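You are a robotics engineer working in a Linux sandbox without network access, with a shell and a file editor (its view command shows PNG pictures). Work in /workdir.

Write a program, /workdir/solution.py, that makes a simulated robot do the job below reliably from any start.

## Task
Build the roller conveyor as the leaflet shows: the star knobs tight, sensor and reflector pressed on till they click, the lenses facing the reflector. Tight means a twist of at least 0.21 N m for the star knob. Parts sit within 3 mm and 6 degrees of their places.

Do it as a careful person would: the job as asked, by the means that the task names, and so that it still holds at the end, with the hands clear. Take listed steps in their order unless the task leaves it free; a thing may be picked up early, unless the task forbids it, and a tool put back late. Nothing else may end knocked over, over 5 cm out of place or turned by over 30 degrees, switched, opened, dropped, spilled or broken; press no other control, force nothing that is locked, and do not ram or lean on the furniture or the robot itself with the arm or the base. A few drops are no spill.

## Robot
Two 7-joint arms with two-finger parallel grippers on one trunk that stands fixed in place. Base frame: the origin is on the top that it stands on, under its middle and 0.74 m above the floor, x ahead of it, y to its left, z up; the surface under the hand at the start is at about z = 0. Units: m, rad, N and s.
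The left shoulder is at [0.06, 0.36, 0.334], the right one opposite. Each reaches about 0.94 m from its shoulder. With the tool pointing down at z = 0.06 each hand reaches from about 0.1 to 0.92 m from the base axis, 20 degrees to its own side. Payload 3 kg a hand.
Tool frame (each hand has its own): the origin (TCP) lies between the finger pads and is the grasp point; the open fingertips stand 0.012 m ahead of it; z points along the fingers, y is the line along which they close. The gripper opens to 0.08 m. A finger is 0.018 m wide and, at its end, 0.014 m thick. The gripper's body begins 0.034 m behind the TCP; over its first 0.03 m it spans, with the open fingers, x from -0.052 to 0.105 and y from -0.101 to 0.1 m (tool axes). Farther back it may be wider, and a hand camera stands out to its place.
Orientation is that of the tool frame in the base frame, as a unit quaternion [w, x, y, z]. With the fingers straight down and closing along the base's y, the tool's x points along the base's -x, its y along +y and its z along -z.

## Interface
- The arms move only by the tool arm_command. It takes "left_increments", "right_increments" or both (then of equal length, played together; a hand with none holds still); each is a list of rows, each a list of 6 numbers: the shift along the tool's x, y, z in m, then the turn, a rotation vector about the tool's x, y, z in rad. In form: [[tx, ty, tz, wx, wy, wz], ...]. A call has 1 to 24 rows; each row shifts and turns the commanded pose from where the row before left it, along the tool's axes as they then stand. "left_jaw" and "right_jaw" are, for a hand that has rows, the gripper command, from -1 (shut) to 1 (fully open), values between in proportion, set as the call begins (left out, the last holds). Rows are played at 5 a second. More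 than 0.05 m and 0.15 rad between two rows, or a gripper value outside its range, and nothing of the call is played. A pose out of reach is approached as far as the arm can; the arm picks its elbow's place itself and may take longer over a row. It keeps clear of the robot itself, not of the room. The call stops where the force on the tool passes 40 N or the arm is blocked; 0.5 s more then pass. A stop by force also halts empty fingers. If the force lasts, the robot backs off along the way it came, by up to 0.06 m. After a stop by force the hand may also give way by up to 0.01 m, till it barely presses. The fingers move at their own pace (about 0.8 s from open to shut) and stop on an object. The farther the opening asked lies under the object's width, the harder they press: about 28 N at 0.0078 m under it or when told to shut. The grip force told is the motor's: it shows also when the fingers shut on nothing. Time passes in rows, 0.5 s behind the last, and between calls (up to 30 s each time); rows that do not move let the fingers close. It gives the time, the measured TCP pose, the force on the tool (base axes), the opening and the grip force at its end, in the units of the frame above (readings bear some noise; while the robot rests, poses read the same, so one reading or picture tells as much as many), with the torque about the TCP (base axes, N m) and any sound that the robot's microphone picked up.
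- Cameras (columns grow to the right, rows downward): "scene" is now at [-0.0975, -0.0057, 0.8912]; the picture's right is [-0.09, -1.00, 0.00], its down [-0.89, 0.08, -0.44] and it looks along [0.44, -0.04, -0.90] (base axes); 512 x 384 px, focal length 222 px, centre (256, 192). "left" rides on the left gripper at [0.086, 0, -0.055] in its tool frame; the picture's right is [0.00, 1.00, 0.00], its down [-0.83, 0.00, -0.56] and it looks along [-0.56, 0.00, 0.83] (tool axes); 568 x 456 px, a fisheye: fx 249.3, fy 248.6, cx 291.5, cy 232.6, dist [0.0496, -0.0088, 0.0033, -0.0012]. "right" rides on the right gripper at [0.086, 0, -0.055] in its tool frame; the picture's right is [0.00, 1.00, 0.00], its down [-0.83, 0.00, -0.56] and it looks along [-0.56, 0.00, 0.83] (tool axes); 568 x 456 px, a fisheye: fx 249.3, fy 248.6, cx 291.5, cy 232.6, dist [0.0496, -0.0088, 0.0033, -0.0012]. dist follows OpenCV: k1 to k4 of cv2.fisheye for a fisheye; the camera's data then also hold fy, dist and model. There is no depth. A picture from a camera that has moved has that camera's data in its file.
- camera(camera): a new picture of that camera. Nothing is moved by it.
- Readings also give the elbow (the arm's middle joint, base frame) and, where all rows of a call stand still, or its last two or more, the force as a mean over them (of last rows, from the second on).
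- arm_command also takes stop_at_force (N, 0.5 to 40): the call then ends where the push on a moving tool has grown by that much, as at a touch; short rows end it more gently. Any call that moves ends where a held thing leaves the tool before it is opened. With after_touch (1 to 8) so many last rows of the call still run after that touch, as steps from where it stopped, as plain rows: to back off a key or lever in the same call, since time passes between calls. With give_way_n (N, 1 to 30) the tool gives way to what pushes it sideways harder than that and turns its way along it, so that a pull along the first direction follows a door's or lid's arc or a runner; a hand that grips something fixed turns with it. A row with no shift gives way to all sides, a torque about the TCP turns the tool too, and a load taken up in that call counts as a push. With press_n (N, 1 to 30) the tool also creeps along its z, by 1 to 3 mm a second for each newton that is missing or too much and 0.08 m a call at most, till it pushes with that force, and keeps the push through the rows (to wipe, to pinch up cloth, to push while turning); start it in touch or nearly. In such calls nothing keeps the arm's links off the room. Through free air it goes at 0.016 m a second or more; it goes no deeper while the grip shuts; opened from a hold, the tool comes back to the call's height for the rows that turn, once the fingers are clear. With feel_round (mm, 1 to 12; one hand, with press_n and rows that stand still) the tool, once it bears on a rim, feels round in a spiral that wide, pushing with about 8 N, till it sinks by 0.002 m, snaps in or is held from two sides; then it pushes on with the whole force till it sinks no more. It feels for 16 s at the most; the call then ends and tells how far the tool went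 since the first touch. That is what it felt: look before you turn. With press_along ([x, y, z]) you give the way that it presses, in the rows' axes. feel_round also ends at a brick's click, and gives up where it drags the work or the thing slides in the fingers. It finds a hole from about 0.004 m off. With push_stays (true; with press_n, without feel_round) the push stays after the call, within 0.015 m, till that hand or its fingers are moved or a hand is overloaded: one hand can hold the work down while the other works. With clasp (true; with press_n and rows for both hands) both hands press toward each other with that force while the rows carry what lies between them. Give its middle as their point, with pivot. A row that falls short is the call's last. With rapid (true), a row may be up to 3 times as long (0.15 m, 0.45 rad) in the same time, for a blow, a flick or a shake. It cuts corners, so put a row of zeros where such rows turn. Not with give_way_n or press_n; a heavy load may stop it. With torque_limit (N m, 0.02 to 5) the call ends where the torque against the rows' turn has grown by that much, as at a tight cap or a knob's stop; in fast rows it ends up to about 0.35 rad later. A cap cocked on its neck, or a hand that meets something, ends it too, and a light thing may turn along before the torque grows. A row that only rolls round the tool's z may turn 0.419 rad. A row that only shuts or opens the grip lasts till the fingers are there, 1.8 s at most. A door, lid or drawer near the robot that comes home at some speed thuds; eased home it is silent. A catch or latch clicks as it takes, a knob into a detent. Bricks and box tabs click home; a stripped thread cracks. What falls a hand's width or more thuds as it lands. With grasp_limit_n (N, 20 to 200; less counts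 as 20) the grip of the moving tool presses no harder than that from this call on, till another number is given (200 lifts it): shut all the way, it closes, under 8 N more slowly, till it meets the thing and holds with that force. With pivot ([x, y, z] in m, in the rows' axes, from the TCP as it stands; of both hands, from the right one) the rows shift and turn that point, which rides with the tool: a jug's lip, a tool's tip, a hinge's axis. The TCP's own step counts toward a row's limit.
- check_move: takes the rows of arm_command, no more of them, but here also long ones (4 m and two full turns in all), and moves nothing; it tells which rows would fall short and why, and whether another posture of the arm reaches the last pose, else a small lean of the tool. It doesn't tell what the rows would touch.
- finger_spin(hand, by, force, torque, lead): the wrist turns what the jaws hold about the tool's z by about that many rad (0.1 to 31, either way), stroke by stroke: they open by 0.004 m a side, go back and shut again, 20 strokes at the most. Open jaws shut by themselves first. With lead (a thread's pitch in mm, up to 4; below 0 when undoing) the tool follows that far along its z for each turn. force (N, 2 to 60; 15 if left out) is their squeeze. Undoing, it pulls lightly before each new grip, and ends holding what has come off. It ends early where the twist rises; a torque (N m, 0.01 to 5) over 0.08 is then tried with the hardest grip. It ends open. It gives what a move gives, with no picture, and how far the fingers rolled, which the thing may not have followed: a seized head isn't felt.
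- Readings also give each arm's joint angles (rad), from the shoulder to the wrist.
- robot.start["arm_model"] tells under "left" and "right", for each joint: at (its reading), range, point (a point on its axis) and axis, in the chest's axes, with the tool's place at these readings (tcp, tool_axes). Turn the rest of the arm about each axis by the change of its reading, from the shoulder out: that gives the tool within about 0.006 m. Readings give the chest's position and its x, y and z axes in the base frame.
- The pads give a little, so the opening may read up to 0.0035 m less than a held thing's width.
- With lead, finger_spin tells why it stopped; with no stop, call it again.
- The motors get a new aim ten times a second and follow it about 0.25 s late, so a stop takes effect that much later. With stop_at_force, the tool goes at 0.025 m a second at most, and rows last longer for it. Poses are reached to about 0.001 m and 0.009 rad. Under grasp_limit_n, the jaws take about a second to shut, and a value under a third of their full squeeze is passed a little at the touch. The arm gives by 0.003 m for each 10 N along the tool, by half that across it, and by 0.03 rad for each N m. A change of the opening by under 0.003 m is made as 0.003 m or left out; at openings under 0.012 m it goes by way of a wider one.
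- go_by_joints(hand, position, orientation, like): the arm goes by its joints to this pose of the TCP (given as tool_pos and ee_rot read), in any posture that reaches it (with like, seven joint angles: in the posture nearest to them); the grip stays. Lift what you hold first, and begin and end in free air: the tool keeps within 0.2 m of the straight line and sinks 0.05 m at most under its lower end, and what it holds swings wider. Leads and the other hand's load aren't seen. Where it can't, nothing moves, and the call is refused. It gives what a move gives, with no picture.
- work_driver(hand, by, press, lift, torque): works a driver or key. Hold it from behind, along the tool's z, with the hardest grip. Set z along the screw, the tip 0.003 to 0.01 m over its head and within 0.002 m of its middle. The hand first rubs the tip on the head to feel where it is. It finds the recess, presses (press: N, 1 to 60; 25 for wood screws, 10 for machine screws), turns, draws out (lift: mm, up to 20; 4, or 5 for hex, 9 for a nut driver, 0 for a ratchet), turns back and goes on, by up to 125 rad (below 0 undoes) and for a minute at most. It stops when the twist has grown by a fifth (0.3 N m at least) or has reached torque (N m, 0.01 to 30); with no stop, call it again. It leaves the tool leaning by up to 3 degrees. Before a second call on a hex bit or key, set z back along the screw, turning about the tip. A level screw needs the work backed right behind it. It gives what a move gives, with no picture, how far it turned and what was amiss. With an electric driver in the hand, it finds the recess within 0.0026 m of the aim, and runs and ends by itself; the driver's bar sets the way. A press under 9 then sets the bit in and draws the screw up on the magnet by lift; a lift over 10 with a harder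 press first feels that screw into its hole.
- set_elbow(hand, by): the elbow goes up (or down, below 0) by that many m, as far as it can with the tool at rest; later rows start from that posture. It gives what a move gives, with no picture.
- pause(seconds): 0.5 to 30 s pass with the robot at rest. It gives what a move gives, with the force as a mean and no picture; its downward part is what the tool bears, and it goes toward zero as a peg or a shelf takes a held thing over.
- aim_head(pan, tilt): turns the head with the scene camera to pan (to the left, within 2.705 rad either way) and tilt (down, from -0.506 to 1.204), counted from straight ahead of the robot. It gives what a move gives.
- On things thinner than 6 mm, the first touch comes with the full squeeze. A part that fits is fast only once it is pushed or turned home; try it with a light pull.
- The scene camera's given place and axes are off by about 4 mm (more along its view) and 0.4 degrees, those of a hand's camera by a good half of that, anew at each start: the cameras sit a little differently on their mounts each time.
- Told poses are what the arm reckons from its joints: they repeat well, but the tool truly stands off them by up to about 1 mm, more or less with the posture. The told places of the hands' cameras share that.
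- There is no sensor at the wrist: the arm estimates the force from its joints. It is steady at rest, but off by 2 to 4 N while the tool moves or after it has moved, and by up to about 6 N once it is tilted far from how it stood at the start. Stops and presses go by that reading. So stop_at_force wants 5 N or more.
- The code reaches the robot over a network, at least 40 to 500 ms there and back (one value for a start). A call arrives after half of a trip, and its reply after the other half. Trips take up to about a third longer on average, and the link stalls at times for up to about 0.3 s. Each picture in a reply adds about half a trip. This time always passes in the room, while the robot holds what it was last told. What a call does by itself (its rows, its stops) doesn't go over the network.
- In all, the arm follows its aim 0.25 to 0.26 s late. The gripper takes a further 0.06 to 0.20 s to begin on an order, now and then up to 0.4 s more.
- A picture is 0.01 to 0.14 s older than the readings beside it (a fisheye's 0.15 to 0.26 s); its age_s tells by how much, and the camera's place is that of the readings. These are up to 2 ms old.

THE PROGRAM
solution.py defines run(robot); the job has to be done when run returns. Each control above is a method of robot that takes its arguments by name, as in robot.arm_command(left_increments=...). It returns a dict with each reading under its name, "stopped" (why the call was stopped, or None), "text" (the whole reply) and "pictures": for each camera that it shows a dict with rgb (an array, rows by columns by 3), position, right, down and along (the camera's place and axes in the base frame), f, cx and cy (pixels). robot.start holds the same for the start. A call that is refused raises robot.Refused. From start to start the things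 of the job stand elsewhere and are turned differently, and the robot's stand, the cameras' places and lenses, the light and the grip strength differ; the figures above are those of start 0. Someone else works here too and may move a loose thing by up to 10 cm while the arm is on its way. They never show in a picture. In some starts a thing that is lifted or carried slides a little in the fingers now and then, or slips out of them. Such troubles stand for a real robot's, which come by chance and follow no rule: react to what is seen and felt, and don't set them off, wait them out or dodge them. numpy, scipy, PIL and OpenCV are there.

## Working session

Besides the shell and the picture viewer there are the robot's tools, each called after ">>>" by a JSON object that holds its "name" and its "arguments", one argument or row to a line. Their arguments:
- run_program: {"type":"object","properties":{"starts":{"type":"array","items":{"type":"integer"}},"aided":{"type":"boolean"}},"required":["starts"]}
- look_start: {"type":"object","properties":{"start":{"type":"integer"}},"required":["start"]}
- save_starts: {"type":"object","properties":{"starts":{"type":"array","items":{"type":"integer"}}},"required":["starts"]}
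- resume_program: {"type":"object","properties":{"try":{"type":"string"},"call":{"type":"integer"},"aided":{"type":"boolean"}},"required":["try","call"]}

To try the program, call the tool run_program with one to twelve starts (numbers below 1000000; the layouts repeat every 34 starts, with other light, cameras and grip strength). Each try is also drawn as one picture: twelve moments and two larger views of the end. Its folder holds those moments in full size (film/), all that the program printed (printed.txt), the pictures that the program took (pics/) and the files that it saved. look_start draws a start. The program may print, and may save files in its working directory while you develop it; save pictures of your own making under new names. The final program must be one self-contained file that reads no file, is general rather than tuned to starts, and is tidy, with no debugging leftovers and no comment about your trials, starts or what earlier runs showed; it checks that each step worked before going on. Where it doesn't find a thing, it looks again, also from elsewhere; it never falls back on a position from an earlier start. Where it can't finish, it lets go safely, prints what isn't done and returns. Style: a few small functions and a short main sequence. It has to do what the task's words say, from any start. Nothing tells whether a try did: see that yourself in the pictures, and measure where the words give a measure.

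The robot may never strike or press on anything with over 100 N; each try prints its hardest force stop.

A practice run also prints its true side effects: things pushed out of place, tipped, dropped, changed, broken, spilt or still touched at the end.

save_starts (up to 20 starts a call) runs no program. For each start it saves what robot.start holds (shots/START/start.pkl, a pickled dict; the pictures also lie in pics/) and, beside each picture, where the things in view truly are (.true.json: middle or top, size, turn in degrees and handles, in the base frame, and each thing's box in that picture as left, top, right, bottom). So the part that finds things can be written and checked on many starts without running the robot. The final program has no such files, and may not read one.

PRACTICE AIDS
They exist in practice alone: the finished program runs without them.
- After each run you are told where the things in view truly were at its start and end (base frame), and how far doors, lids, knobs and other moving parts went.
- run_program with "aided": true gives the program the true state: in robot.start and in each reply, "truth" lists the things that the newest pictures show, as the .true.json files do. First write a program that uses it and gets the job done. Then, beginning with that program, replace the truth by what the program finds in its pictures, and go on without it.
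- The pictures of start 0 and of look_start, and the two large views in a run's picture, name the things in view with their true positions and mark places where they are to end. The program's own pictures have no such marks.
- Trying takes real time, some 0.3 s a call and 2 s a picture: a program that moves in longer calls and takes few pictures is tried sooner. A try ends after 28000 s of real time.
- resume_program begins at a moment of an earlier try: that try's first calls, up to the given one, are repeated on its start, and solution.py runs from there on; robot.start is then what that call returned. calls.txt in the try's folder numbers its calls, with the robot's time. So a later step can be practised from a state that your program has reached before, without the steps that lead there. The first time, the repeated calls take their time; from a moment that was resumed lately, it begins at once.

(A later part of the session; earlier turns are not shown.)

```bash
cd /workdir && cat dev/src/3_vision.py
```

```text
# ---------------------------------------------------------------- pictures

# Shades as (log red/green, log blue/green, log green) less those of the table top, and the colours they count for.
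SHADES = {'table': (0, 0, 0), 'grey': (0.22, -0.05, -0.05), 'black': (0.22, -0.05, -0.9), 'white': (0.25, -0.06, 0.55),
          'wood': (0.42, -0.31, -0.3), 'yellow': (0.36, -1.0, 0.4), 'red': (0.95, -0.15, -0.3),
          'blue': (-0.05, 0.42, -0.2)}
BLENDS = {'metal': ('grey', 'white', 'black'), 'steel': ('grey', 'white'), 'paper': ('grey', 'white'),
          'ground': ('table', 'wood'), 'lens': ('red', 'wood', 'yellow'), 'pale': ('white', 'grey', 'red', 'wood')}


class View:
    """A picture, the pose of its camera, and boxes round the hand that carried the camera."""

    def __init__(self, picture, camera, hand=NOTHING):
        self.lens, self.camera, self.hand = picture, camera, hand
        self.image = cv2.GaussianBlur(picture['rgb'].astype(np.float32), (0, 0), 0.6)

    @cached_property
    def shares(self):
        """For each shade, how likely each pixel is to be of it."""
        logs = np.log(cv2.GaussianBlur(self.image, (0, 0), 0.7) + 8)
        shades = np.dstack([logs[..., 0] - logs[..., 1], logs[..., 2] - logs[..., 1], logs[..., 1]])
        plain = shades[(abs(shades[..., 1]) < 0.15) & (shades[..., 2] > 3.6)]
        shades -= np.median(plain[plain[:, 0] < np.percentile(plain[:, 0], 8) + 0.09], axis=0)
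        odds = np.array([np.exp(-norm((shades - np.float32(shade)) * np.float32([1, 1, 0.22]), axis=2) / 0.03)
                         for shade in SHADES.values()]) + 1e-30
        return dict(zip(SHADES, odds / odds.sum(0)))

    def colour(self, name, points):
        """How far rows of points in the room show a colour."""
        image = sum(self.shares[shade] for shade in BLENDS.get(name, [name]))
        return self.sample(self.pixels(apply(inv(self.camera), points)), image)

    def sharpness(self, points, blockers):
        """How well the camera sees each point: 0 where it is hidden or out of the picture."""
        eye = self.camera[:3, 3]
        seen = self.inside(self.pixels(apply(inv(self.camera), points)))
        seen[seen] = ~hidden(eye, points[seen], np.concatenate([blockers, self.hand]))
        return seen * abs(eye[2] - points[:, 2]) / norm(eye - points, axis=1) ** 3

    def pixels(self, points):
        """Where points given in the camera's axes appear."""
        lens, radius = self.lens, np.hypot(points[..., 0], points[..., 1]) + 1e-12
        angle = np.arctan2(radius, points[..., 2])
        if 'dist' in lens:
            angle = np.minimum(angle, 1.5)
            bent = angle * np.polyval([*lens['dist'][::-1], 1], angle ** 2)
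        else:
            bent = np.tan(np.minimum(angle, 1.5))
        scale = np.array([lens['f'], lens.get('fy', lens['f'])])
        return points[..., :2] * (bent / radius)[..., None] * scale + (lens['cx'], lens['cy'])

    def inside(self, pixels):
        height, width = self.image.shape[:2]
        within = (pixels > 4).all(-1) & (pixels < (width - 5, height - 5)).all(-1)
        return within & (norm(pixels - (self.lens['cx'], self.lens['cy']), axis=-1) < 280)

    def sample(self, pixels, image=None):
        pixels = pixels.astype(np.float32)
        return cv2.remap(self.image if image is None else image, pixels[..., 0], pixels[..., 1], cv2.INTER_LINEAR)

    def visible(self, edges, place, blockers):
        """The edge points that the camera can see, for a model at a place in the camera's axes."""
        eye = inv(place)[:3, 3]
        sight = eye - edges[:, 0]
        facing = np.einsum('nkj,nj->nk', edges[:, 2:4], sight) > 0
        keep = np.where(edges[:, 4, 0] > 0, facing[:, 0] != facing[:, 1], facing.any(1))
        edges = edges[keep & self.inside(self.pixels(apply(place, edges[:, 0])))]
        points = apply(self.camera @ place, edges[:, 0])
        sight = self.camera[:3, 3] - points
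        points += 3 * MM * sight / norm(sight, axis=1)[:, None]
        return edges[~hidden(self.camera[:3, 3], points, np.concatenate([blockers, self.hand]))]

    def nearest_edges(self, edges, place, reach):
        """For each model point the picture's edge beside it: its pixel, its normal and how clear it is."""
        pixels = self.pixels(apply(place, edges[:, 0]))
        along = self.pixels(apply(place, edges[:, 0] + 1e-4 * edges[:, 1])) - pixels
        along /= norm(along, axis=1)[:, None] + 1e-12
        across = along[:, ::-1] * (1, -1)
        offsets = np.arange(-reach - 1, reach + 1.1, 0.5)
        profile = sum(self.sample((pixels + k * along)[:, None] + offsets[:, None] * across[:, None])
                      for k in (-1, 0, 1)) / 3
        slope = norm(profile[:, 2:] - profile[:, :-2], axis=2)
        before, middle, after = slope[:, :-2], slope[:, 1:-1], slope[:, 2:]
        peaks = np.where((middle >= before) & (middle >= after), middle, 0)
        best = np.arange(len(pixels)), np.argmax(np.sqrt(peaks) * np.exp(-(offsets[2:-2] / reach) ** 2), 1)
        bend = np.minimum(before[best] - 2 * middle[best] + after[best], -1e-6)
        found = offsets[2:-2][best[1]] + np.clip(0.25 * (before[best] - after[best]) / bend, -0.3, 0.3)
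        return pixels + found[:, None] * across, across, np.clip((peaks[best] - 2) / 7, 0, 1)


def told_camera(picture):
    axes = np.array([picture['right'], picture['down'], picture['along']]).T
    return pose(picture['position'], Rotation.from_matrix(axes).as_rotvec())


def match(views, kind, places, spread, blockers, reaches):
    """Finds the parameters for which the model's edges fall on those of the pictures.

    places(parameters) gives the model's pose in each camera's axes, spread how far each parameter may be
    from 0. Returns the parameters and the share of visible edge points that lie on a clear edge.
    """
    spread, values, share = np.array(spread, float), np.zeros(len(spread)), 0.0
    core = kind.solids @ np.diag([1, kind.fill, kind.fill, 1])

    def misses(scaled):
        return np.concatenate([((view.pixels(apply(place, points)) - targets) * normals).sum(1) for view, place,
                               (points, targets, normals, _) in zip(views, places(scaled * spread), found) if len(points)])

    for reach in reaches:
        found = []
        for view, place in zip(views, places(values * spread)):
            seen = view.visible(kind.edges, place, np.concatenate([blockers, view.camera @ place @ core]))
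            found.append((seen[:, 0], *(view.nearest_edges(seen, place, reach) if len(seen) else ([], [], []))))
        clear = np.concatenate([entry[3] for entry in found])
        if len(clear) < 12:
            return values * spread, 0.0
        miss = misses(values)
        rates = np.array([(misses(values + 1e-3 * unit) - miss) / 1e-3 for unit in np.eye(len(values))]).T
        for scale in np.geomspace(reach / 2, max(reach / 6, 0.35), 4):
            weights = 2 * clear / (1 + (miss / scale) ** 2)
            step = -np.linalg.solve(rates.T @ (rates * weights[:, None]) + np.eye(len(values)),
                                    rates.T @ (weights * miss) + values)
            values, miss = values + step, miss + rates @ step
        share = np.mean(clear * np.exp(-(miss / 0.9) ** 2))
    return values * spread, share


def fit(views, kind, starts, spread, blockers, reaches=(5, 4, 3, 2, 1.5)):
    """The best pose of a thing near some starting poses, the first preferred, and the share of edges that agree.

    spread is the doubt along and round the thing's own axes, in mm and degrees.
    """
    cameras, results = [inv(view.camera) for view in views], []
    for start in starts:
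        values, share = match(views, kind, lambda v: [camera @ start @ pose(v[:3], v[3:]) for camera in cameras],
                              np.array(spread) * ([MM] * 3 + [DEG] * 3), blockers, reaches)
        results.append((start @ pose(values[:3], values[3:]), share))
    return max(results, key=lambda result: result[1] + 0.02 * (result is results[0]))


def beside(place, across=(0,)):
    """Starting poses for a fit, so that it does not take one edge of a part for the next."""
    return [place @ shift(x * MM, y * MM) for x, y in product((0, -2, 2), across)]


def sweep(views, kind, area, blockers, count, yaws=None):
    """The poses in an area (x0, x1, y0, y1) at which the pictures, laid onto the table, best match a kind's looks."""
    margin = max(norm(points[:, :2], axis=1).max() for *_, points in kind.looks)
    cell = max(2 * MM, margin / 45)
    rim = int(margin / cell) + 2
    grid = np.mgrid[area[0] - rim * cell:area[1] + rim * cell:cell, area[2] - rim * cell:area[3] + rim * cell:cell]
    layers = {}
    for colour, z in {(colour, points[0, 2]) for colour, _, points in kind.looks}:
        plane = np.dstack([*grid, np.full(grid.shape[1:], kind.height + z)])
        rough = plane[::5, ::5]
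        weights = [cv2.resize(view.sharpness(rough.reshape(-1, 3), blockers).reshape(rough.shape[:2]), None, fx=5, fy=5)
                   [:grid.shape[1], :grid.shape[2]] for view in views]
        shown = sum(weight * view.colour(colour, plane) for view, weight in zip(views, weights))
        layers[colour, z] = np.float32((shown + 0.003) / (sum(weights) + 0.01))
    if yaws is None:
        yaws = np.arange(0, 2 * np.pi / kind.symmetry, min(0.26, 7 * MM / margin))
    best, best_yaw = np.full(grid.shape[1:], -np.inf), np.zeros(grid.shape[1:])
    for yaw in yaws:
        score = 0
        for colour, weight, points in kind.looks:
            kernel = np.zeros((2 * rim + 1,) * 2, np.float32)
            np.add.at(kernel, tuple(np.round(apply(turn(z=yaw), points)[:, :2].T / cell).astype(int) + rim), 1)
            score = score + cv2.filter2D(layers[colour, points[0, 2]], -1, kernel * weight / len(points))
        best_yaw[score > best] = yaw
        best = np.maximum(best, score)
    best[:rim] = best[-rim:] = best[:, :rim] = best[:, -rim:] = -1
    peaks = (best == cv2.dilate(best, np.ones((13, 13)))) & (best > 0)
    found = sorted(zip(*np.nonzero(peaks)), key=lambda at: -best[at])[:count]
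    return [(shift(*grid[:, i, j], kind.height) @ turn(z=best_yaw[i, j]), best[i, j]) for i, j in found]
```

```bash
cd /workdir && cat dev/src/4_arm.py dev/src/5_cell.py
```

```text
# ---------------------------------------------------------------- arms

OPEN = 0.08
LEVER = np.array([1, 1, 1, 0.1, 0.1, 0.1])  # weighs a turn against a shift
HAND = boxes((-18, 18, -103, 103, -55, -34), (-27, 27, -104, 104, -115, -55), (-54, -26, -19, 19, -86, -40),
             (20, 90, -6, 6, -98, -64), (-45, 45, -45, 45, -200, -100))
CAMERA = pose((0.094, 0, -0.066), (0, -34 * DEG, 0)) @ boxes((-13, 13, -18, 18, -15, 15))
ROBOT_BODY = boxes((-250, 95, -35, 35, 0, 125), (-75, 75, -65, 65, 0, 80), (-250, 25, -35, 35, 0, 1000),
                   (-20, 125, 295, 425, 0, 400), (-20, 125, -425, -295, 0, 400))
SHOULDERS = np.concatenate([shift(0.06, y) @ turn(z=k * np.pi / 8) @ boxes((-94, 94, -19, 19, 0, 380))
                            for y in (0.36, -0.36) for k in range(8)])  # the robot lets no hand come nearer
TABLE, WALL = boxes((-500, 1500, -1500, 1500, -100, 0)), boxes((770, 900, -1500, 1500, 0, 1000))
KEEP_OUT = np.concatenate([TABLE, WALL, SHOULDERS])


def finger_boxes(opening):
    y = opening / 2 / MM
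    return boxes(*[(-x, x, side * (y + inner), side * (y + outer), low, high) for side in (1, -1)
                   for x, inner, outer, low, high in ((9, 0, 15, -7, 12), (10, 4, 17.5, -12, -7), (10, 7, 21, -19, -12),
                                                      (11, 7, 27, -34, -19))])


@lru_cache(maxsize=None)
def hand_boxes(opening):
    return np.concatenate([finger_boxes(opening), HAND, CAMERA])


def link_centres(points):
    """The centres of balls that cover an arm from the upper arm to the wrist, from the points on its joints' axes."""
    shoulder, upper, elbow, wrist, flange = (points[:, k] for k in (0, 2, 3, 4, 6))
    return np.stack([(shoulder + 2 * upper) / 3, upper, elbow, (2 * elbow + wrist) / 3, (elbow + 2 * wrist) / 3,
                     wrist, (wrist + flange) / 2], 1)


class Arm:
    """One arm: its kinematics, its commanded pose and its camera's mount."""

    def __init__(self, cell, name):
        self.cell, self.name, self.side = cell, name, 1 if name == 'left' else -1
        model = cell.robot.start['arm_model'][name]
        chest = np.array(cell.robot.start['chest position'])
        self.zero, (self.low, self.high) = np.array(model['at']), np.array(model['range']).T
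        self.points = np.array(model['point']) + chest
        self.axes = np.array(model['axis']) / norm(model['axis'], axis=1)[:, None]
        self.twists = np.zeros((7, 4, 4))
        self.twists[:, :3, :3] = np.cross(np.eye(3), self.axes[:, None])
        self.twists[:, :3, 3] = np.cross(self.points, self.axes)
        self.tool = shift(*(model['tcp'] + chest))
        self.tool[:3, :3] = Rotation.from_matrix(np.array(model['tool_axes']).T).as_matrix()
        self.aim, self.agreed = self.pose, 1
        self.opening, self.held, self.grip = OPEN, None, None
        self.mount = inv(self.pose) @ told_camera(cell.robot.start['pictures'][name])
        self.parked, self.shunned = False, []
        self.rest()

    def reading(self, key):
        return np.array(self.cell.state[f'{self.name}_{key}'])

    @property
    def pose(self):
        return pose(self.reading('tool_pos'), Rotation.from_quat(np.roll(self.reading('ee_rot'), -1)).as_rotvec())

    @property
    def joints(self):
        return self.reading('joint angles')

    @property
    def width(self):
        return float(self.reading('width'))

    def holds(self):
        return bool(self.held) and abs(self.width - self.held.kind.width) < 4 * MM

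    def look(self):
        picture = self.cell.robot.camera(camera=self.name)['pictures'][self.name]
        hand = np.concatenate([finger_boxes(self.width), HAND])
        return View(picture, self.pose @ self.mount, self.pose @ hand)

    def chain(self, joints):
        """For rows of joint angles: the tool poses, and a point on and the direction of each joint's axis."""
        moved, points, axes = np.tile(np.eye(4), (len(joints), 1, 1)), [], []
        for twist, point, axis, angle in zip(self.twists, self.points, self.axes, (joints - self.zero).T):
            points.append(moved[:, :3, :3] @ point + moved[:, :3, 3])
            axes.append(moved[:, :3, :3] @ axis)
            angle = angle[:, None, None]
            moved = moved @ (np.eye(4) + np.sin(angle) * twist + (1 - np.cos(angle)) * (twist @ twist))
        return moved @ self.tool, np.stack(points, 1), np.stack(axes, 1)

    def step_toward(self, joints, goal, damping):
        """One least-squares step of the joints toward a tool pose, and how far off they were."""
        tools, points, axes = self.chain(joints)
        spin = Rotation.from_matrix(goal[:3, :3] @ tools[:, :3, :3].transpose(0, 2, 1)).as_rotvec()
        error = np.c_[goal[:3, 3] - tools[:, :3, 3], spin]
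        rates = np.concatenate([np.cross(axes, tools[:, None, :3, 3] - points), axes], 2)
        step = rates @ np.linalg.solve(rates.transpose(0, 2, 1) @ rates + damping * np.eye(6), error[..., None])
        return step[..., 0], norm(error, axis=1)

    def postures(self, goal):
        """Joint angles that reach a tool pose, spread over all ways of holding the elbow and the wrist."""
        low, high = np.array([[-2, -1.2, -1.8, 1.2, -2.2, -0.3, -3.5], [2, 1.2, 1.8, 3, 2.2, 1.6, 2]])
        joints = np.vstack([self.joints, np.random.default_rng(0).uniform(low, high, (80, 7))])
        for _ in range(28):
            step, error = self.step_toward(joints, goal, 2e-4)
            step /= np.maximum(1, abs(step).max(1, keepdims=True) / 0.6)
            joints = np.clip(joints + step, self.low + 0.06, self.high - 0.06)
        return joints[(error < 1e-3) & (abs(joints[:, 4]) < 1.9)]

    def track(self, joints, poses):
        """The joint angles that each given posture passes through when the tool follows the poses."""
        tracks = []
        for goal in poses:
            for _ in range(2):
                joints = joints + self.step_toward(joints, goal, 1e-5)[0]
            tracks.append(joints)
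        return np.stack(tracks, 1)

    def rest(self):
        """Notes where the links and the hand stand while the other arm works."""
        self.links = np.vstack([self.points[1] + (0, 0, 0.04), *link_centres(self.chain(self.joints[None])[1])])
        self.solids = np.concatenate([[shift(*centre) @ boxes((-65, 65) * 3)[0] for centre in self.links[1:]],
                                      self.pose @ hand_boxes(self.opening)])

    def room(self, joints):
        """For rows of joint angles: how far the arm is from coming too near the other arm, a large thing or itself."""
        _, points, axes = self.chain(joints)
        balls = link_centres(points)
        between = norm(balls[:, :, None] - self.cell.other(self).links, axis=3).min(2)
        wrist = points[:, 5] - self.side * 0.085 * axes[:, 5] - points[:, 1]
        fold = norm(wrist - np.clip((wrist * axes[:, 1]).sum(1, keepdims=True), -0.075, 0.075) * axes[:, 1], axis=1)
        around = np.minimum(point_gaps(balls, self.cell.large_obstacles()) - 0.075, between - 0.21)
        return np.minimum(around.min(1), 2 * (fold - 0.14))

    def strain(self, tracks):
        """How awkward each joint track is: infinite where it passes a limit or a link comes too near something."""
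        spare, joints = np.minimum(tracks - self.low, self.high - tracks).min(1), tracks.reshape(-1, 7)
        room = self.room(joints).reshape(len(tracks), -1).min(1)
        elbow = self.chain(joints)[1][:, 3, 2].reshape(len(tracks), -1).min(1)
        jumps = abs(np.diff(tracks, axis=1)).max((1, 2), initial=0)
        cost = ((np.maximum(0.35 - spare, 0) ** 2).sum(1) * 10 + np.maximum(0.06 - room, 0) * 20
                + np.maximum(0.6 - elbow, 0) * 6 + np.maximum(jumps - 0.2, 0) * 5)
        least_spare = min(0.03, np.minimum(self.joints - self.low, self.high - self.joints).min() - 0.02)
        least_room = min(0, self.room(self.joints[None])[0] - 0.005)
        return np.where((spare.min(1) > least_spare) & (room > least_room) & (jumps < 0.6), cost, np.inf)

    def entries(self, waypoints):
        """Postures at the first waypoint from which the tool can follow the rest, with their strain, best first."""
        joints = self.postures(waypoints[0])
        if not len(joints):
            return []
        strain = self.strain(self.track(joints, line(waypoints, 0.025, 0.15)))
        order = np.argsort(strain + 0.08 * norm(joints - self.joints, axis=1))
        return [(joints[k], strain[k]) for k in order if strain[k] < 3.3]

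    def load(self):
        """Boxes round the hand and what it holds, in the tool's axes."""
        held = [self.grip @ self.held.kind.solids] if self.held else []
        return np.concatenate([hand_boxes(self.opening), *held])

    def clearance(self, poses):
        return gap(poses[:, None] @ self.load(), np.concatenate([self.cell.obstacles(self.held), self.cell.other(self).solids]))

    def command(self, goals, step=0.04, angle=0.13, rest=0, opening=None, **options):
        """Moves the tool on straight lines through the goals and returns the reply."""
        poses = line([self.aim, *goals], step, angle)
        rows = [difference(a, b).round(6).tolist() for a, b in zip(poses, poses[1:])] + [[0.0] * 6] * rest
        if opening is not None:
            self.opening = min(opening, OPEN)
            options[f'{self.name}_jaw'] = 2 * self.opening / OPEN - 1
        for first in range(0, len(rows), 24):
            reply = self.cell.do('arm_command', **{f'{self.name}_increments': rows[first:first + 24]}, **options)
            if reply['stopped'] or 'out of reach' in reply['text']:
                break
        self.aim = poses[-1]
        if 'now the measured one' in (reply['stopped'] or '') or 'out of reach' in reply['text']:
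            self.aim, self.agreed = self.pose, 1
        elif reply['stopped']:
            self.aim, self.agreed = min(line(poses, 0.0003, 0.005), key=lambda on: norm(difference(on, self.pose) * LEVER)), 2
        return reply

    def reckon(self):
        """Keeps the commanded pose in step with the readings, which scatter a little round it in free air."""
        error = difference(self.aim, self.pose)
        self.agreed = 1 if norm(error[:3]) > 2 * MM or norm(error[3:]) > 0.015 else min(self.agreed + 1, 6)
        self.aim = self.aim @ pose(error[:3] / self.agreed, error[3:] / self.agreed)

    def press(self, force, goals=(), **options):
        """Pushes straight down with a force while the tool moves through the goals; returns the reply."""
        reply = self.command(goals, press_n=force, press_along=(-self.aim[2, :3]).tolist(), **options)
        self.aim, self.agreed = at_height(self.aim, self.pose[2, 3]), 0
        return reply

    def move(self, *goals, **options):
        """A move through free air that has to arrive; if it ends a little short without a touch, the rest is done slowly."""
        stopped = self.command(goals, **options)['stopped'] or ''
        self.reckon()
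        if 'force' not in stopped and 'left the tool' not in stopped and 4 * MM < apart(self.pose, goals[-1]) < 0.05:
            stopped = self.command(goals[-1:], step=0.005, stop_at_force=12)['stopped']
            self.reckon()
        if stopped or apart(self.pose, goals[-1]) > 8 * MM:
            self.shunned.append(self.pose)
            raise Trouble(f'the {self.name} hand was held up: {stopped or "it fell short"}')

    def verdict(self, waypoints):
        """What the robot says to a move through the waypoints."""
        poses = line([self.aim, *waypoints], 1, 1)
        rows = [difference(a, b).round(6).tolist() for a, b in zip(poses, poses[1:])]
        return self.cell.robot.check_move(**{f'{self.name}_increments': rows})['text']

    def in_reach(self, waypoints):
        return 'every row is in reach' in self.verdict(waypoints)

    def allowed(self, tool):
        """Asks the robot whether any posture takes the tool to a pose."""
        self.cell.make_way(self)
        verdict = self.verdict([tool])
        return 'every row is in reach' in verdict or 'another posture' in verdict

    def clear(self, way):
        """Tells whether the hand keeps clear of things on a way, or where its ends are tight, not much tighter."""
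        now, ends = self.clearance(self.aim[None]), self.clearance(np.array([way[0], way[-1]]))
        return self.clearance(line(way, 0.012, 0.1)) >= min(8 * MM, now / 2, now - MM, max(ends / 2, 0))

    def follow(self, way, path, limit=np.inf):
        """Goes by a way to the start of a path, if it is clear and the arm can do both, under a strain, and get away."""
        if not self.clear([self.aim, *way, path[0]]):
            return False
        lead = self.track(self.joints[None], line([self.aim, *way, path[0]], 0.025, 0.15))
        tracks = np.concatenate([lead, self.track(lead[:, -1], line(path, 0.025, 0.15))], 1)
        if not (self.strain(tracks)[0] < limit and any(self.outlets(lead[:, -1], path[0])) and self.in_reach([*way, *path])):
            return False
        self.move(*way, path[0], rest=1)
        return True

    def glide(self, path, limit):
        """Goes to the start of a path on straight lines, as low as is clear."""
        start, end = self.aim, path[0]
        heights = sorted({max(height, start[2, 3], end[2, 3]) for height in (0.0, 0.14, 0.18, 0.24, 0.32)})
        ways = [[at_height(start, height), at_height(end, height)] for height in heights] + [[]]
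        return any(self.follow(way, path, limit) for way in ways)

    def outlets(self, postures, start):
        """The poses in free air to which postures can draw back from a pose, as (cost, index, pose, joints)."""
        for pull, height in product((0, 0.3, 0.6, 1), (0.2, 0.28, 0.36)):
            gate = at_height(shift(*pull * ((0.38, 0.0) - start[:2, 3])) @ start, max(height, start[2, 3]))
            if self.clearance(gate[None]) > 0.02 and self.clear([start, gate]):
                tracks = self.track(postures, line([start, gate], 0.025, 0.15))
                for index, strain in enumerate(self.strain(tracks)):
                    if strain < np.inf:
                        yield strain + apart(start, gate), index, gate, tracks[index, -1]

    def swing(self, joints, goal):
        """Changes to a posture by the joints; tells whether it got there."""
        try:
            reply = self.cell.do('go_by_joints', hand=self.name, position=goal[:3, 3].tolist(), like=joints.tolist(),
                                 orientation=np.roll(Rotation.from_matrix(goal[:3, :3]).as_quat(), 1).tolist())
        except NoWay:
            return False
        self.aim, self.agreed = goal, 5
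        self.reckon()
        if reply['stopped']:
            raise Trouble(f'the {self.name} hand was held up: {reply["stopped"]}')
        return True

    def change_posture(self, entries, path):
        """Draws back into free air, swings to the posture of one of the entries and goes to the start of the path."""
        def costs(cost, first, second):
            yield cost + 0.08 * norm(second - first)
            way = np.linspace(first, second, 40)
            tools = self.chain(way)[0]
            places = tools[:, :3, 3]
            chord = np.linspace(places[0], places[-1], 40)
            direct = norm(places[:, None] - chord, axis=2).min(1).max() < 0.18
            high = places[0, 2] > 0.19 and places[:, 2].min() > chord[:, 2].min() - 0.04
            level = not self.held or tools[:, 2, 2].max() < -0.4
            clear = direct and high and level and self.clearance(tools) > 0.02 and self.room(way).min() > 0
            yield 0 if clear else np.inf

        inlets = list(self.outlets(np.array([joints for joints, _ in entries]), path[0]))
        for _ in range(4):
            outlets = [(0, 0, None, self.joints), *self.outlets(self.joints[None], self.aim)]
            options = [((out, gate, second, index), costs(leave + enter + entries[index][1], first, second))
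                       for leave, _, out, first in outlets for enter, index, gate, second in inlets]
            for _, (out, gate, joints, index) in islice(ranked(options), 12):
                if out is None or self.follow([], [out]):
                    if self.swing(joints, gate) and self.follow([], path):
                        return True
                    inlets = [inlet for inlet in inlets if norm(inlet[3] - joints) > 0.5]
                    break
        return False

    def cornered(self):
        return not any(self.in_reach([gate]) for _, _, gate, _ in self.outlets(self.joints[None], self.aim))

    def unwind(self):
        """Eases the arm's posture by the small move that helps most."""
        def costs(goal):
            joints = self.track(self.joints[None], line([self.aim, goal], 0.02, 0.15))[:, -1:]
            yield self.strain(joints)[0] + 10 * max(0.2 - goal[2, 3], 0)
            yield 0 if self.clear([self.aim, goal]) and self.in_reach([goal]) else np.inf

        steps, spins = (0, 0.03, -0.03), [(0, 0, 0), *0.3 * np.eye(3), *-0.3 * np.eye(3)]
        goals = [shift(x, y, z) @ self.aim @ turn(*spin) for x, y, z, spin in product(steps, steps, steps[:2], spins)]
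        for _, goal in islice(ranked((goal, costs(goal)) for goal in goals[1:]), 1):
            self.command([goal], stop_at_force=15)
            self.reckon()

    def reach(self, path):
        """Tries to get to the start of a path: as the arm stands if that is easy, else by way of another posture."""
        if self.glide(path, 0.6):
            return True
        entries = self.entries(path)[:16]
        eased = entries and (self.glide(path, entries[0][1] + 0.5) or self.change_posture(entries, path))
        return eased or self.glide(path, np.inf)

    def travel(self, path):
        """Brings the tool to the first pose of a path, in a posture from which it can follow the rest."""
        for _ in range(5):
            if self.reach(path):
                return
            if not self.cornered():
                break
            self.unwind()
        self.shunned.append(path[0])
        raise NoWay(f'the {self.name} arm finds no way to {path[0][:3, 3].round(3)}')

    def park(self):
        self.travel([pointing_down(0.36, self.side * 0.72, 0.38, self.side * 0.7)])
        self.parked = True
        self.rest()

    def set_fingers(self, opening):
        if not opening or self.held or abs(opening - self.opening) > MM:
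            self.command([], rest=1, opening=opening)
        self.opening = self.width


# ---------------------------------------------------------------- the things on the table

TABLE_TOP = (0.06, 0.72, -0.6, 0.6)
VIEWPOINTS = [(0.38, 0.04), (0.44, -0.03), (0.35, 0.1)]
UNSEEN = boxes((100, 800, -600, 600, 0, 90), (600, 800, -400, 400, 0, 270))
STOCK = {DRIVE_ROLLER: 1, STEEL_ROLLER: 6, GUIDE: 2, KNOB: 4, SENSOR: 1, REFLECTOR: 1, END_STOP: 1}


@dataclass(eq=False)
class Thing:
    kind: Kind
    pose: np.ndarray
    fitted: bool = False

    @property
    def solids(self):
        return self.pose @ self.kind.solids


class Cell:
    """The robot and what it knows of the things on the table."""

    def __init__(self, robot):
        self.robot, self.state, self.things = robot, robot.start, []
        self.frame = self.leaflet = None
        self.pushed, self.heard = 0.0, ''
        self.arms = [Arm(self, 'left'), Arm(self, 'right')]

    def do(self, control, **arguments):
        try:
            self.state = getattr(self.robot, control)(**arguments)
        except self.robot.Refused as refusal:
            raise NoWay(f'{control} was refused: {refusal}') from refusal
        self.heard += str(self.state.get('heard', ''))
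        return self.state

    def other(self, arm):
        return self.arms[arm is self.arms[0]]

    def make_way(self, arm):
        """Parks the other arm: only one of them is ever over the table."""
        if not self.other(arm).parked:
            self.other(arm).park()

    def use(self, arm):
        self.make_way(arm)
        arm.parked = False

    def loose(self, kind):
        return [thing for thing in self.things if thing.kind is kind and not thing.fitted]

    def fallen(self, kind):
        return [thing for thing in self.things if thing.kind.name == kind.name and thing.kind.righting]

    def solids(self, *without):
        return np.concatenate([ROBOT_BODY, *[thing.solids for thing in self.things if thing not in without]])

    def obstacles(self, *without):
        return np.concatenate([KEEP_OUT, self.solids(*without), NOTHING if self.frame else UNSEEN])

    def large_obstacles(self):
        fixed = [self.frame.pose @ boxes((-87, 87, -197, 197, -60, 35))] if self.frame else [UNSEEN]
        return np.concatenate([KEEP_OUT, ROBOT_BODY, *fixed, self.leaflet.solids if self.leaflet else NOTHING])

    def lacking(self, kind):
        """How many things of a kind are not accounted for."""
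        return STOCK.get(kind, 1) - sum(thing.kind is kind for thing in self.things)

    def resting(self, kind, place):
        """The pose of a thing that stands at a place: on the frame, in a rack or on the table."""
        if place[2, 3] > kind.half[2] + 0.025:
            return place
        foot = at_height(place, 0)[:3, 3]
        racked = any(thing.kind in RACKS and point_gaps(foot, thing.solids) < 5 * MM for thing in self.things)
        return upright(place, kind.half[2] + 0.007 * racked)

    def find(self, kinds, views, count, known=(), area=TABLE_TOP, yaws=None):
        """Up to so many things of these kinds that are not yet noted, the surest first.

        Poses at which such things were known to be count as surer than others.
        """
        screens = [thing.solids @ np.diag([1.06, 1.06, 1.06, 1]) for thing in self.things if thing.fitted or thing.kind is LEAFLET]
        taken = self.solids(*[thing for thing in self.things if thing.kind in RACKS and 'roller' in kinds[0].name])
        results, found = [], []
        for kind in kinds:
            starts = sweep(views, kind, area, np.concatenate([ROBOT_BODY, *screens]), 2 * count + 4, yaws)
            doubt = 4 + 30 * kind.half[1]
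            reaches = (10, 8, 6) if kind.righting else (doubt, 0.7 * doubt)
            for start, score in [(thing.pose, 1.2) for thing in known if thing.kind is kind] + starts:
                if score > 0.7 and gap(start @ kind.solids, taken) > -9 * MM:
                    place, share = fit(views, kind, [start @ turn(z=guess * DEG) for guess in kind.guesses],
                                       (doubt, doubt, 1, 0.3, 0.3, 5), self.solids(), (*reaches, 4, 3, 2, 1.5))
                    results.append((score + 2 * share, share, Thing(kind, place)))
        for _, share, thing in sorted(results, key=lambda result: -result[0]):
            if share > 0.35 and len(found) < count and gap(thing.solids, taken) > -5 * MM:
                found.append(thing)
                taken = np.concatenate([taken, thing.solids])
        return found


def views_from(arm, poses):
    views = []
    for goal in poses:
        arm.travel([goal])
        views.append(arm.look())
    return views


def calibrate(arm, views, frame):
    """Finds how the hand's camera sits on its mount from views of the frame, and corrects the views."""
    cameras = [inv(view.camera) for view in views]
    spread = np.array([6, 6, 0.3, 0.1, 0.1, 1.5, 2.5, 2.5, 2.5, 0.3, 0.3, 0.3]) * np.tile(np.repeat([MM, DEG], 3), 2)
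    values, share = match(views, FRAME, lambda v: [inv(pose(v[6:9], v[9:])) @ camera @ frame @ pose(v[:3], v[3:6])
                                                   for camera in cameras], spread, NOTHING, (8, 6, 4, 3, 2, 1.5, 1.5))
    if share < 0.5:
        raise Trouble(f'the {arm.name} camera does not see the frame clearly')
    correction = pose(values[6:9], values[9:])
    arm.mount = arm.mount @ correction
    for view in views:
        view.camera = view.camera @ correction
    return frame @ pose(values[:3], values[3:6])


def find_leaflet(cell):
    arm = min(cell.arms, key=lambda arm: arm.parked)
    cell.use(arm)
    x, y = cell.frame.pose[:2, 3]
    for aside in (0, 0.15, -0.15):
        views = views_from(arm, [pointing_down(x + 0.09, y + aside, 0.37) @ turn(y=-0.25)])
        before, cell.things = cell.things, [thing for thing in cell.things if thing is not cell.leaflet]
        for found in cell.find([LEAFLET], views, 1, (), (x + 0.095, x + 0.3, y - 0.3, y + 0.3), np.arange(-40, 41, 2) * DEG):
            cell.leaflet = found
            cell.things.append(found)
            return
        cell.things = before
    raise Trouble('the leaflet is not to be seen')


def overview(arm, spot):
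    """Pictures of an arm's side of the table and of its middle."""
    x, y = spot
    return views_from(arm, [pointing_down(x, y + arm.side * 0.32, 0.28) @ turn(y=0.4),
                            pointing_down(x + 0.04, y, 0.24) @ turn(y=0.4)])


def note_things(cell, views, stances):
    """Finds the leaflet, the racks and the parts that are not yet fitted, upright or in one of their other stances."""
    find_leaflet(cell)
    known = [thing for thing in cell.things if thing.pose[2, 3] < thing.kind.half[2] + 0.015]
    cell.things = [thing for thing in cell.things if thing.fitted or thing is cell.leaflet]
    for kind in [*RACKS, *STOCK]:
        if cell.lacking(kind):
            cell.things += cell.find([kind, *stances.get(kind, [])], views, cell.lacking(kind), known)


def survey(cell):
    """Looks the table over with both hands' cameras, measures the frame and notes all that is there."""
    for arm in cell.arms:
        arm.move(at_height(arm.aim, 0.38), pointing_down(0.42, arm.side * 0.42, 0.38))
        arm.rest()
    wide, frames = [], []
    for arm in cell.arms[::-1]:
        cell.use(arm)
        wide += overview(arm, VIEWPOINTS[0])
        views = wide[-2:] + views_from(arm, [pointing_down(0.38, 0.05, 0.21, yaw * arm.side) for yaw in (-1.3, 0, 1.3)])
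        if not frames:
            starts = [start @ turn(z=yaw) for start, _ in sweep(views, FRAME, TABLE_TOP, NOTHING, 2) for yaw in (0, np.pi)]
            frames.append(fit(views, FRAME, starts, (8, 8, 1, 0.3, 0.3, 2), NOTHING, (9, 7, 5, 4, 3))[0])
        frames.append(calibrate(arm, views, frames[-1]))
    cell.frame = Thing(FRAME, frames[1] @ pose(*np.split(difference(*frames[1:]) / 2, 2)), True)
    cell.things.append(cell.frame)
    note_things(cell, wide, {})


def look_again(cell, attempt):
    """Looks for the loose things anew, each time from another place."""
    views = []
    for arm in sorted(cell.arms, key=lambda arm: arm.parked):
        cell.use(arm)
        views += overview(arm, VIEWPOINTS[attempt % len(VIEWPOINTS)])
    note_things(cell, views, FALLEN)
```

```bash
cd /workdir && cat dev/src/6_take.py
```

```text
# ---------------------------------------------------------------- taking parts and setting them down

HOVER = 0.06
TABLE_EDGES = boxes((0, 800, 580, 700, 0, 20), (0, 800, -700, -580, 0, 20))


def spread_fingers(kind):
    return kind.width + 2 * kind.play


def tipped(kind, grasp, angle):
    """The pose in which a part touches the table when it is turned by some degrees round the line between the pads."""
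    place = pose(turn=angle * DEG * grasp[:3, 1])
    return raised(place, -apply(place, kind.edges[:, 0])[:, 2].min())


@lru_cache(maxsize=None)
def grasps(kind):
    """Tool poses in a part's axes, as (cost, pose, pose once the fingers have squared the part)."""
    result, hand = [], hand_boxes(spread_fingers(kind))
    tilts = [*product((0, -10, 10, -20, 20, -30, 30), (0, -5, 5, -9, 9, -13, 13)),
             *product((-38, 45, 55, 65), (0, -7, 7, -13, 13))]
    for skew, offset, height, (pitch, roll) in product((0, -10, 10, -20, 20, 28) if kind is KNOB else (0,),
                                                       kind.offsets, kind.heights, tilts):
        square = pointing_down(-offset * MM, 0, height * MM) @ turn(y=pitch * DEG) @ shift(z=-4 * MM * (abs(pitch) > 30))
        rolled = square @ shift(z=7 * MM) @ turn(x=roll * DEG) @ shift(z=-7 * MM)
        grasp, square = turn(z=skew * DEG) @ rolled, rolled if kind is KNOB else square
        if gap(line([raised(grasp, 0.02), grasp], 0.005, 1)[:, None] @ hand, kind.solids) > 1.2 * MM:
            cost = (0.1 * kind.offsets.index(offset) + 0.2 * kind.heights.index(height)
                    + 0.07 * abs(skew) + 0.025 * abs(pitch) + 0.1 * abs(roll))
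            if kind.righting:
                after = tipped(kind, square, kind.righting) @ square
                cost += 6 * (after[2, 2] > -0.4 or gap(after @ hand, TABLE) < 1.5 * MM)
            ways = [turn(z=2 * np.pi * k / kind.symmetry) for k in range(kind.symmetry)]
            result += [(cost, way @ grasp, way @ square) for way in ways]
    return result


def way_out(cell, thing):
    """The least level shift after which a thing can be lifted past the frame."""
    for length, angle in product((0, 0.01, 0.02, 0.03, 0.045), np.array([0, 90, 180, 270, 45, 135, 225, 315]) * DEG):
        slide = shift(length * np.cos(angle), length * np.sin(angle))
        lift = line([slide @ thing.pose, raised(slide @ thing.pose, 0.07)], 0.01, 1)
        way = line([thing.pose, slide @ thing.pose], 0.004, 1)
        now = gap(thing.solids, cell.frame.solids)
        if (gap(lift[:, None] @ thing.kind.solids, cell.frame.solids) > 4 * MM
                and gap(way[:, None] @ thing.kind.solids, cell.solids(thing)) >= min(now, 0) - MM):
            return slide
    return np.eye(4)


def pinched(cell, thing):
    """A knob is a little higher than the gap under the rails, and jams if it stands partly under one."""
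    under = cell.frame.pose @ boxes(*[(side * 65, side * 87, -196.5, 196.5, -60, -30) for side in (-1, 1)])
    return thing.kind is KNOB and gap(thing.solids, under) < -3 * MM


def firm(grasp, square):
    """Tells whether the pads lie flat on what they grasp."""
    return abs(grasp[2, 1]) < 0.01 and norm(difference(grasp, square)[3:]) < 11 * DEG


def tightness(kind, path, obstacles):
    """The cost of the open hand's coming near things on a path."""
    room = gap(line(path, 0.012, 1)[:, None] @ hand_boxes(spread_fingers(kind)), obstacles, 8 * MM)
    return 2 * (1 - room / (8 * MM)) ** 2 + 4 * (room < MM) if room > -MM else np.inf


def awkwardness(arm, path):
    """The cost of an arm's following a path."""
    entries = arm.entries(path)
    shunned = sum(norm(difference(path[0], bad) * LEVER) < 0.04 for bad in arm.shunned)
    if not entries or not any(arm.outlets(np.array([joints for joints, _ in entries[:16]]), path[0])):
        return np.inf
    return max(entries[0][1] - 0.5, 0) + 2 * shunned


def rank_targets(arm, kind, grip, targets, obstacles):
    """The targets at which an arm can put a part that it holds with this grip, as (cost, target), the best first."""
    def costs(tool):
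        yield 0.2 * abs(heading(tool @ turn(y=np.pi)))
        yield tightness(kind, [raised(tool, 0.05), tool], obstacles)
        yield awkwardness(arm, [raised(tool, 0.04), tool])

    return ranked((target, costs(target @ inv(grip))) for target in targets)


def turnable(kind, grip):
    """A knob can be screwed on only if it is held along the tool's axis."""
    return kind is not KNOB or grip[2, 2] < -0.997


def choose(cell, things, targets):
    """The thing, the arm and the grasp that suit best, if possible so that it can go straight to a target."""
    kind, known = things[0].kind, {}
    slides = {thing: way_out(cell, thing) for thing in things}
    around = {thing: cell.obstacles(thing) for thing in things}

    def once(key, function):
        if key not in known:
            known[key] = function()
        return known[key]

    def onward(thing, arm, grip):
        return min(least(rank_targets(arm, kind, grip, targets, around[thing])), 3) if turnable(kind, grip) else 3

    def costs(thing, arm, cost, grasp, square):
        yield cost + 0.2 * arm.parked
        yield 3 * (once(thing, lambda: pinched(cell, thing)) and not firm(grasp, square))
        tool, slide = thing.pose @ grasp, slides[thing]
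        yield 0.3 * (arm.side * tool[1, 3] < -0.1) + apart(tool, (targets or [tool])[0])
        path = [raised(tool, HOVER), tool, slide @ tool, raised(slide @ tool, HOVER)]
        yield once((thing, grasp.tobytes()), lambda: tightness(kind, path, around[thing]))
        yield 0.5 * hidden((raised(tool, 0.03) @ arm.mount)[:3, 3], raised(thing.pose, kind.half[2])[None, :3, 3], around[thing])[0]
        if targets:
            yield once((arm, square.tobytes()), lambda: onward(thing, arm, inv(square)))
        yield once((thing, arm, grasp[:3, :3].tobytes()), lambda: awkwardness(arm, path))
        room = gap(tool @ hand_boxes(spread_fingers(kind)), SHOULDERS)
        if room < 0.014:
            yield 200 * (0.014 - room)
            yield 0 if arm.allowed(tool) else np.inf

    options = ranked(((thing, arm, grasp, square, slides[thing]), costs(thing, arm, cost, grasp, square))
                     for cost, grasp, square in grasps(kind) for thing in things for arm in cell.arms)
    return next((option for _, option in options), None)


def look_at(cell, point, bearing, slant=1):
    """A close picture of a point from a bearing (slant 0: from above) by the hand that gets there best, or None."""
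    def costs(arm, cost, tool):
        yield cost + 0.5 * arm.parked + 0.2 * abs(heading(tool @ turn(y=np.pi)))
        camera = tool @ arm.mount
        sight = apply(inv(camera), point)
        screens = np.concatenate([tool @ finger_boxes(arm.opening), tool @ HAND, ROBOT_BODY, cell.leaflet.solids])
        in_view = sight[2] > 0.62 * norm(sight) and not hidden(camera[:3, 3], point[None], screens)[0]
        yield 0 if in_view and arm.clearance(tool[None]) > 0.012 else np.inf
        yield awkwardness(arm, [tool])

    tools = [(0.3 * abs(aside) + abs(pitch) + 10 * (distance - 0.1),
              shift(*point) @ turn(z=bearing) @ shift(slant * distance, 0, distance) @ pointing_down(0, 0, 0, np.pi + aside)
              @ turn(y=pitch) @ shift(-0.086, 0, 0.055))
             for aside, pitch, distance in product(np.linspace(-1.5, 1.5, 7), (0, -0.4, 0.4), (0.11, 0.15))]
    for _, (arm, tool) in islice(ranked(((arm, tool), costs(arm, cost, tool)) for cost, tool in tools for arm in cell.arms), 2):
        cell.use(arm)
        with suppress(NoWay):
            return views_from(arm, [tool])[0]
    return None


def confirm(cell, thing, views, doubt):
    """Measures a lying thing anew in those views in which it is not hidden."""
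    blockers, outline = cell.solids(thing), apply(thing.pose, thing.kind.edges[:, 0])
    views = [view for view in views if np.mean(view.sharpness(outline, blockers) > 0) > 0.3]
    if views:
        starts = beside(cell.resting(thing.kind, thing.pose), (0, -2.5, 2.5) if doubt > 2 else (0,))
        place, share = fit(views, thing.kind, starts, (doubt, doubt, 0.7, 0.5, 0.5, doubt), blockers,
                           (2 + 2 * doubt, 4, 3, 2, 1.5))
        if share < 0.35:
            raise Trouble(f'the {thing.kind.name} is no longer where it was')
        thing.pose = place


def examine(cell, thing):
    """Looks closely how a fallen part lies now; returns it as it is found."""
    part, point = next(kind for kind in FALLEN if kind.name == thing.kind.name), thing.pose[:3, 3]
    sights = (3.1, 0.1), (2.3, 1), (-2.3, 1), (1, 1), (-1, 1)
    views = [*islice(filter(None, (look_at(cell, point, *sight) for sight in sights)), 3)]
    cell.things.remove(thing)
    kinds, area = [part, *FALLEN[part]], np.repeat(point[:2], 2) + np.array([-1, 1, -1, 1]) * (0.03 + part.half.max())
    for found in views and cell.find(kinds, views, 1, [Thing(kind, cell.resting(kind, at_height(thing.pose, 0))) for kind in kinds], area):
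        cell.things.append(found)
        return found
    raise Trouble(f'the fallen {part.name} is no longer where it was')


def possible_fronts(cell, thing, view):
    """Where a part's lenses may be, as half turns end over end and quarter turns round its length.

    The reflector has two fronts.
    """
    count, body = 4 if thing.kind.name == SENSOR.name else 2, thing.pose @ turn(y=-thing.kind.righting * DEG)
    fronts, lenses = set(product((0, 1), range(count))), np.mgrid[10:11, -2:3:2, 4:13:1.5].reshape(3, -1).T * MM
    for flip, k in product((0, 1), range(4)):
        face, front = body @ turn(y=flip * np.pi) @ turn(z=k * np.pi / 2), {(flip, k % count)}
        eye, points = apply(inv(face), view.camera[:3, 3]), apply(face, lenses)
        if eye[0] > 0.25 * norm(eye) and view.sharpness(points, cell.solids(thing)).all():
            fronts = fronts & front if view.colour('lens', points[None]).mean() > 0.3 else fronts - front
    return fronts


def find_front(cell, thing):
    """Looks at a sensor or reflector from round about, to tell its top from its foot and its front from its sides."""
    views, fronts = [], set(product((0, 1), range(4)))
    for view in filter(None, (look_at(cell, thing.pose[:3, 3], np.pi + aside) for aside in (0, 1, -1, 2, -2, 3))):
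        views.append(view)
        confirm(cell, thing, [view], 3)
        fronts &= possible_fronts(cell, thing, view)
        if len(fronts) < 2:
            break
    flip = min(fronts)[0] if fronts else 0
    faces = [thing.pose @ turn(z=k * np.pi / 2) for end, k in fronts if end == flip]
    if thing.kind.righting:
        thing.pose = thing.pose @ turn(z=flip * np.pi)
        return
    if len(faces) not in (1, 2):
        raise Trouble(f'the front of the {thing.kind.name} is not to be seen')
    thing.pose = fit(views, thing.kind, faces, (1, 1, 0.5, 0.5, 0.5, 2), cell.solids(thing))[0]
    if flip:
        thing.kind = HEADLONG[thing.kind]
    elif thing.kind is REFLECTOR and (inv(cell.frame.pose) @ thing.pose)[0, 0] < 0:
        thing.pose = thing.pose @ turn(z=np.pi)


def inspect(arm, view):
    """Measures how the held thing sits in the fingers, also after it has slid in them."""
    kind = arm.held.kind
    if not arm.holds():
        raise Trouble(f'the {kind.name} is not in the fingers')
    start = arm.pose @ arm.grip
    place, share = fit([view], kind, beside(start), (0.5, 0.4, 0.05, 0.05, 0.05, 0.3), NOTHING)
    sag = 5 if kind.half[0] > 0.05 else 0.5
    slid, slid_share = fit([view], kind, [start], (4, 0.5, 3, 0.5, sag, 0.5), NOTHING, (16, 12, 8, 6, 4, 3, 2, 1.5))
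    if slid_share > share + 0.12:
        place, share = slid, slid_share
    arm.held.pose, arm.grip = place, inv(arm.pose) @ place


def clear_around(cell, thing):
    """Moves a loose part out of the way that keeps the hands from a thing."""
    others = [other for kind in (GUIDE, KNOB, SENSOR, REFLECTOR, END_STOP) for other in cell.loose(kind)
              if other is not thing and gap(other.solids, thing.solids, 0.2) < 0.12]
    for other in sorted(others, key=lambda other: gap(other.solids, thing.solids, 0.2))[:3]:
        cell.things.remove(other)
        helps = choose(cell, [thing], [])
        cell.things.append(other)
        if helps and choose(cell, [other], []):
            set_down(cell, take(cell, [other], []))
            return
    raise Trouble(f'no hand gets at the {thing.kind.name}')


def approach(cell, things, targets):
    """Brings an open hand over the thing that suits best; returns what was chosen."""
    for _ in range(6):
        choice = choose(cell, things, targets)
        if choice is None:
            clear_around(cell, things[0])
            continue
        thing, arm, grasp, _, slide = choice
        tool = thing.pose @ grasp
        cell.use(arm)
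        arm.set_fingers(spread_fingers(thing.kind))
        with suppress(NoWay):
            arm.travel([raised(tool, HOVER), tool, slide @ tool, raised(slide @ tool, HOVER)])
            return choice
    raise Trouble(f'no arm finds a way to the {things[0].kind.name}')


def grasp_one(cell, things, targets):
    """Shuts a hand on one of the things; returns the arm and the way by which to lift."""
    thing, arm, grasp, square, slide = approach(cell, things, targets)
    views = [arm.look()]
    confirm(cell, thing, views, 3)
    depth = thing.kind.half[2] - grasp[2, 3] + 0.012
    arm.move(raised(thing.pose @ grasp, depth + 0.012), rest=1)
    views.append(arm.look())
    confirm(cell, thing, views[1:], 1.5)
    confirm(cell, thing, views, 1)
    tool = thing.pose @ grasp
    arm.command([raised(tool, depth + 0.004), tool], stop_at_force=12)
    if apart(arm.pose, tool) > 3 * MM:
        arm.shunned.append(raised(tool, HOVER))
        raise Trouble(f'the fingers do not get round the {thing.kind.name}')
    arm.set_fingers(0)
    arm.held, arm.grip = thing, inv(square if arm.width < thing.kind.width + 0.4 * MM else grasp)
    if not arm.holds():
        raise Trouble(f'the fingers missed the {thing.kind.name}')
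    return arm, [slide @ tool, raised(slide @ tool, 0.05)]


def take(cell, things, targets):
    """Picks one of the things up and returns the arm that holds it."""
    arm, lift = grasp_one(cell, things, targets)
    arm.move(*lift, rest=1)
    inspect(arm, arm.look())
    return arm


def carry(arm, ranking, height):
    """Brings the held thing to a height over the first target to which there is a way; returns that target."""
    for _, target in ranking:
        tool = target @ inv(arm.grip)
        with suppress(NoWay):
            arm.travel([raised(tool, height), tool])
            return target
    return None


def release(arm, height=0.05):
    thing = arm.held
    thing.pose, arm.held = arm.pose @ arm.grip, None
    arm.set_fingers(spread_fingers(thing.kind))
    arm.move(raised(arm.aim, height), rest=1)


def set_down(cell, arm):
    """Puts the held thing on a free spot of the table, where a hand gets at it well; a fallen one more upright."""
    thing, kind = arm.held, arm.held.kind
    now, others = arm.pose @ arm.grip, np.concatenate([cell.solids(thing), cell.large_obstacles()[1:], TABLE_EDGES])
    around = boxes((-45, 45, -45, 45, 10, 20), (-100, 100, -100, 100, 42, 110))
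    stances = {angle: tipped(kind, inv(arm.grip), angle) for angle in (0, kind.righting)}

    def costs(place, angle):
        spot = place @ stances[angle]
        yield 6 * (angle != kind.righting) + norm(difference(now, spot) * LEVER)
        yield 40 * max(0.33 - np.hypot(spot[0, 3] - 0.06, abs(spot[1, 3]) - 0.36), 0)
        room = gap(spot @ kind.solids, others, 0.06)
        yield 20 * (0.06 - room) + (gap(place @ around, others) < 0) if room > 0.02 else np.inf
        yield least(rank_targets(arm, kind, arm.grip, [spot], cell.obstacles(thing)))

    places = [shift(x, y) @ turn(z=heading(now) + k * np.pi / 2)
              for x, y, k in product(np.arange(0.2, 0.63, 0.03), np.arange(-0.51, 0.52, 0.03), range(4))]
    spots = ranked((place @ stances[angle], costs(place, angle)) for place in places for angle in stances)
    spot = carry(arm, islice(spots, 0, 12, 3), 0.04)
    if spot is None:
        raise Trouble(f'there is no free spot for the {kind.name}')
    arm.move(raised(spot @ inv(arm.grip), 0.02))
    arm.command([raised(spot @ inv(arm.grip), -1.5 * MM)], step=0.002, stop_at_force=6)
    release(arm)
    thing.pose = spot


def stand_up(cell, thing):
    """Turns a part step by step till it stands upright with its front known; returns it as it then is."""
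    for _ in range(8):
        if thing.kind.righting:
            thing = examine(cell, thing)
        if thing.kind.name in (SENSOR.name, REFLECTOR.name):
            find_front(cell, thing)
        if not thing.kind.righting:
            return thing
        set_down(cell, take(cell, [thing], []))
    raise Trouble(f'the {thing.kind.name} does not get upright')


def fetch(cell, things, targets, height):
    """Brings one of the things to a height over one of the targets, if need be with a new grip; returns arm and target."""
    for _ in range(3):
        arm = take(cell, [stand_up(cell, things[0]), *things[1:]], targets)
        things, kind = [arm.held], arm.held.kind
        if turnable(kind, arm.grip):
            target = carry(arm, rank_targets(arm, kind, arm.grip, targets, cell.obstacles(arm.held)), height)
            if target is not None:
                return arm, target
        set_down(cell, arm)
    raise Trouble(f'no grip on the {kind.name} suits its place')


def let_go(cell):
    """Frees the working hand after a mishap: what it still holds is set down, then it opens and rises."""
    arm = min(cell.arms, key=lambda arm: arm.parked)
    if arm.holds():
        try:
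            arm.move(raised(arm.aim, 0.04), stop_at_force=12)
            set_down(cell, arm)
        except Trouble:
            arm.command([at_height(arm.aim, 0.013)], stop_at_force=8)
    arm.held = None
    arm.set_fingers(max(arm.opening, arm.width + 0.008))
    arm.command([at_height(arm.aim, max(arm.aim[2, 3], 0.15))])
```

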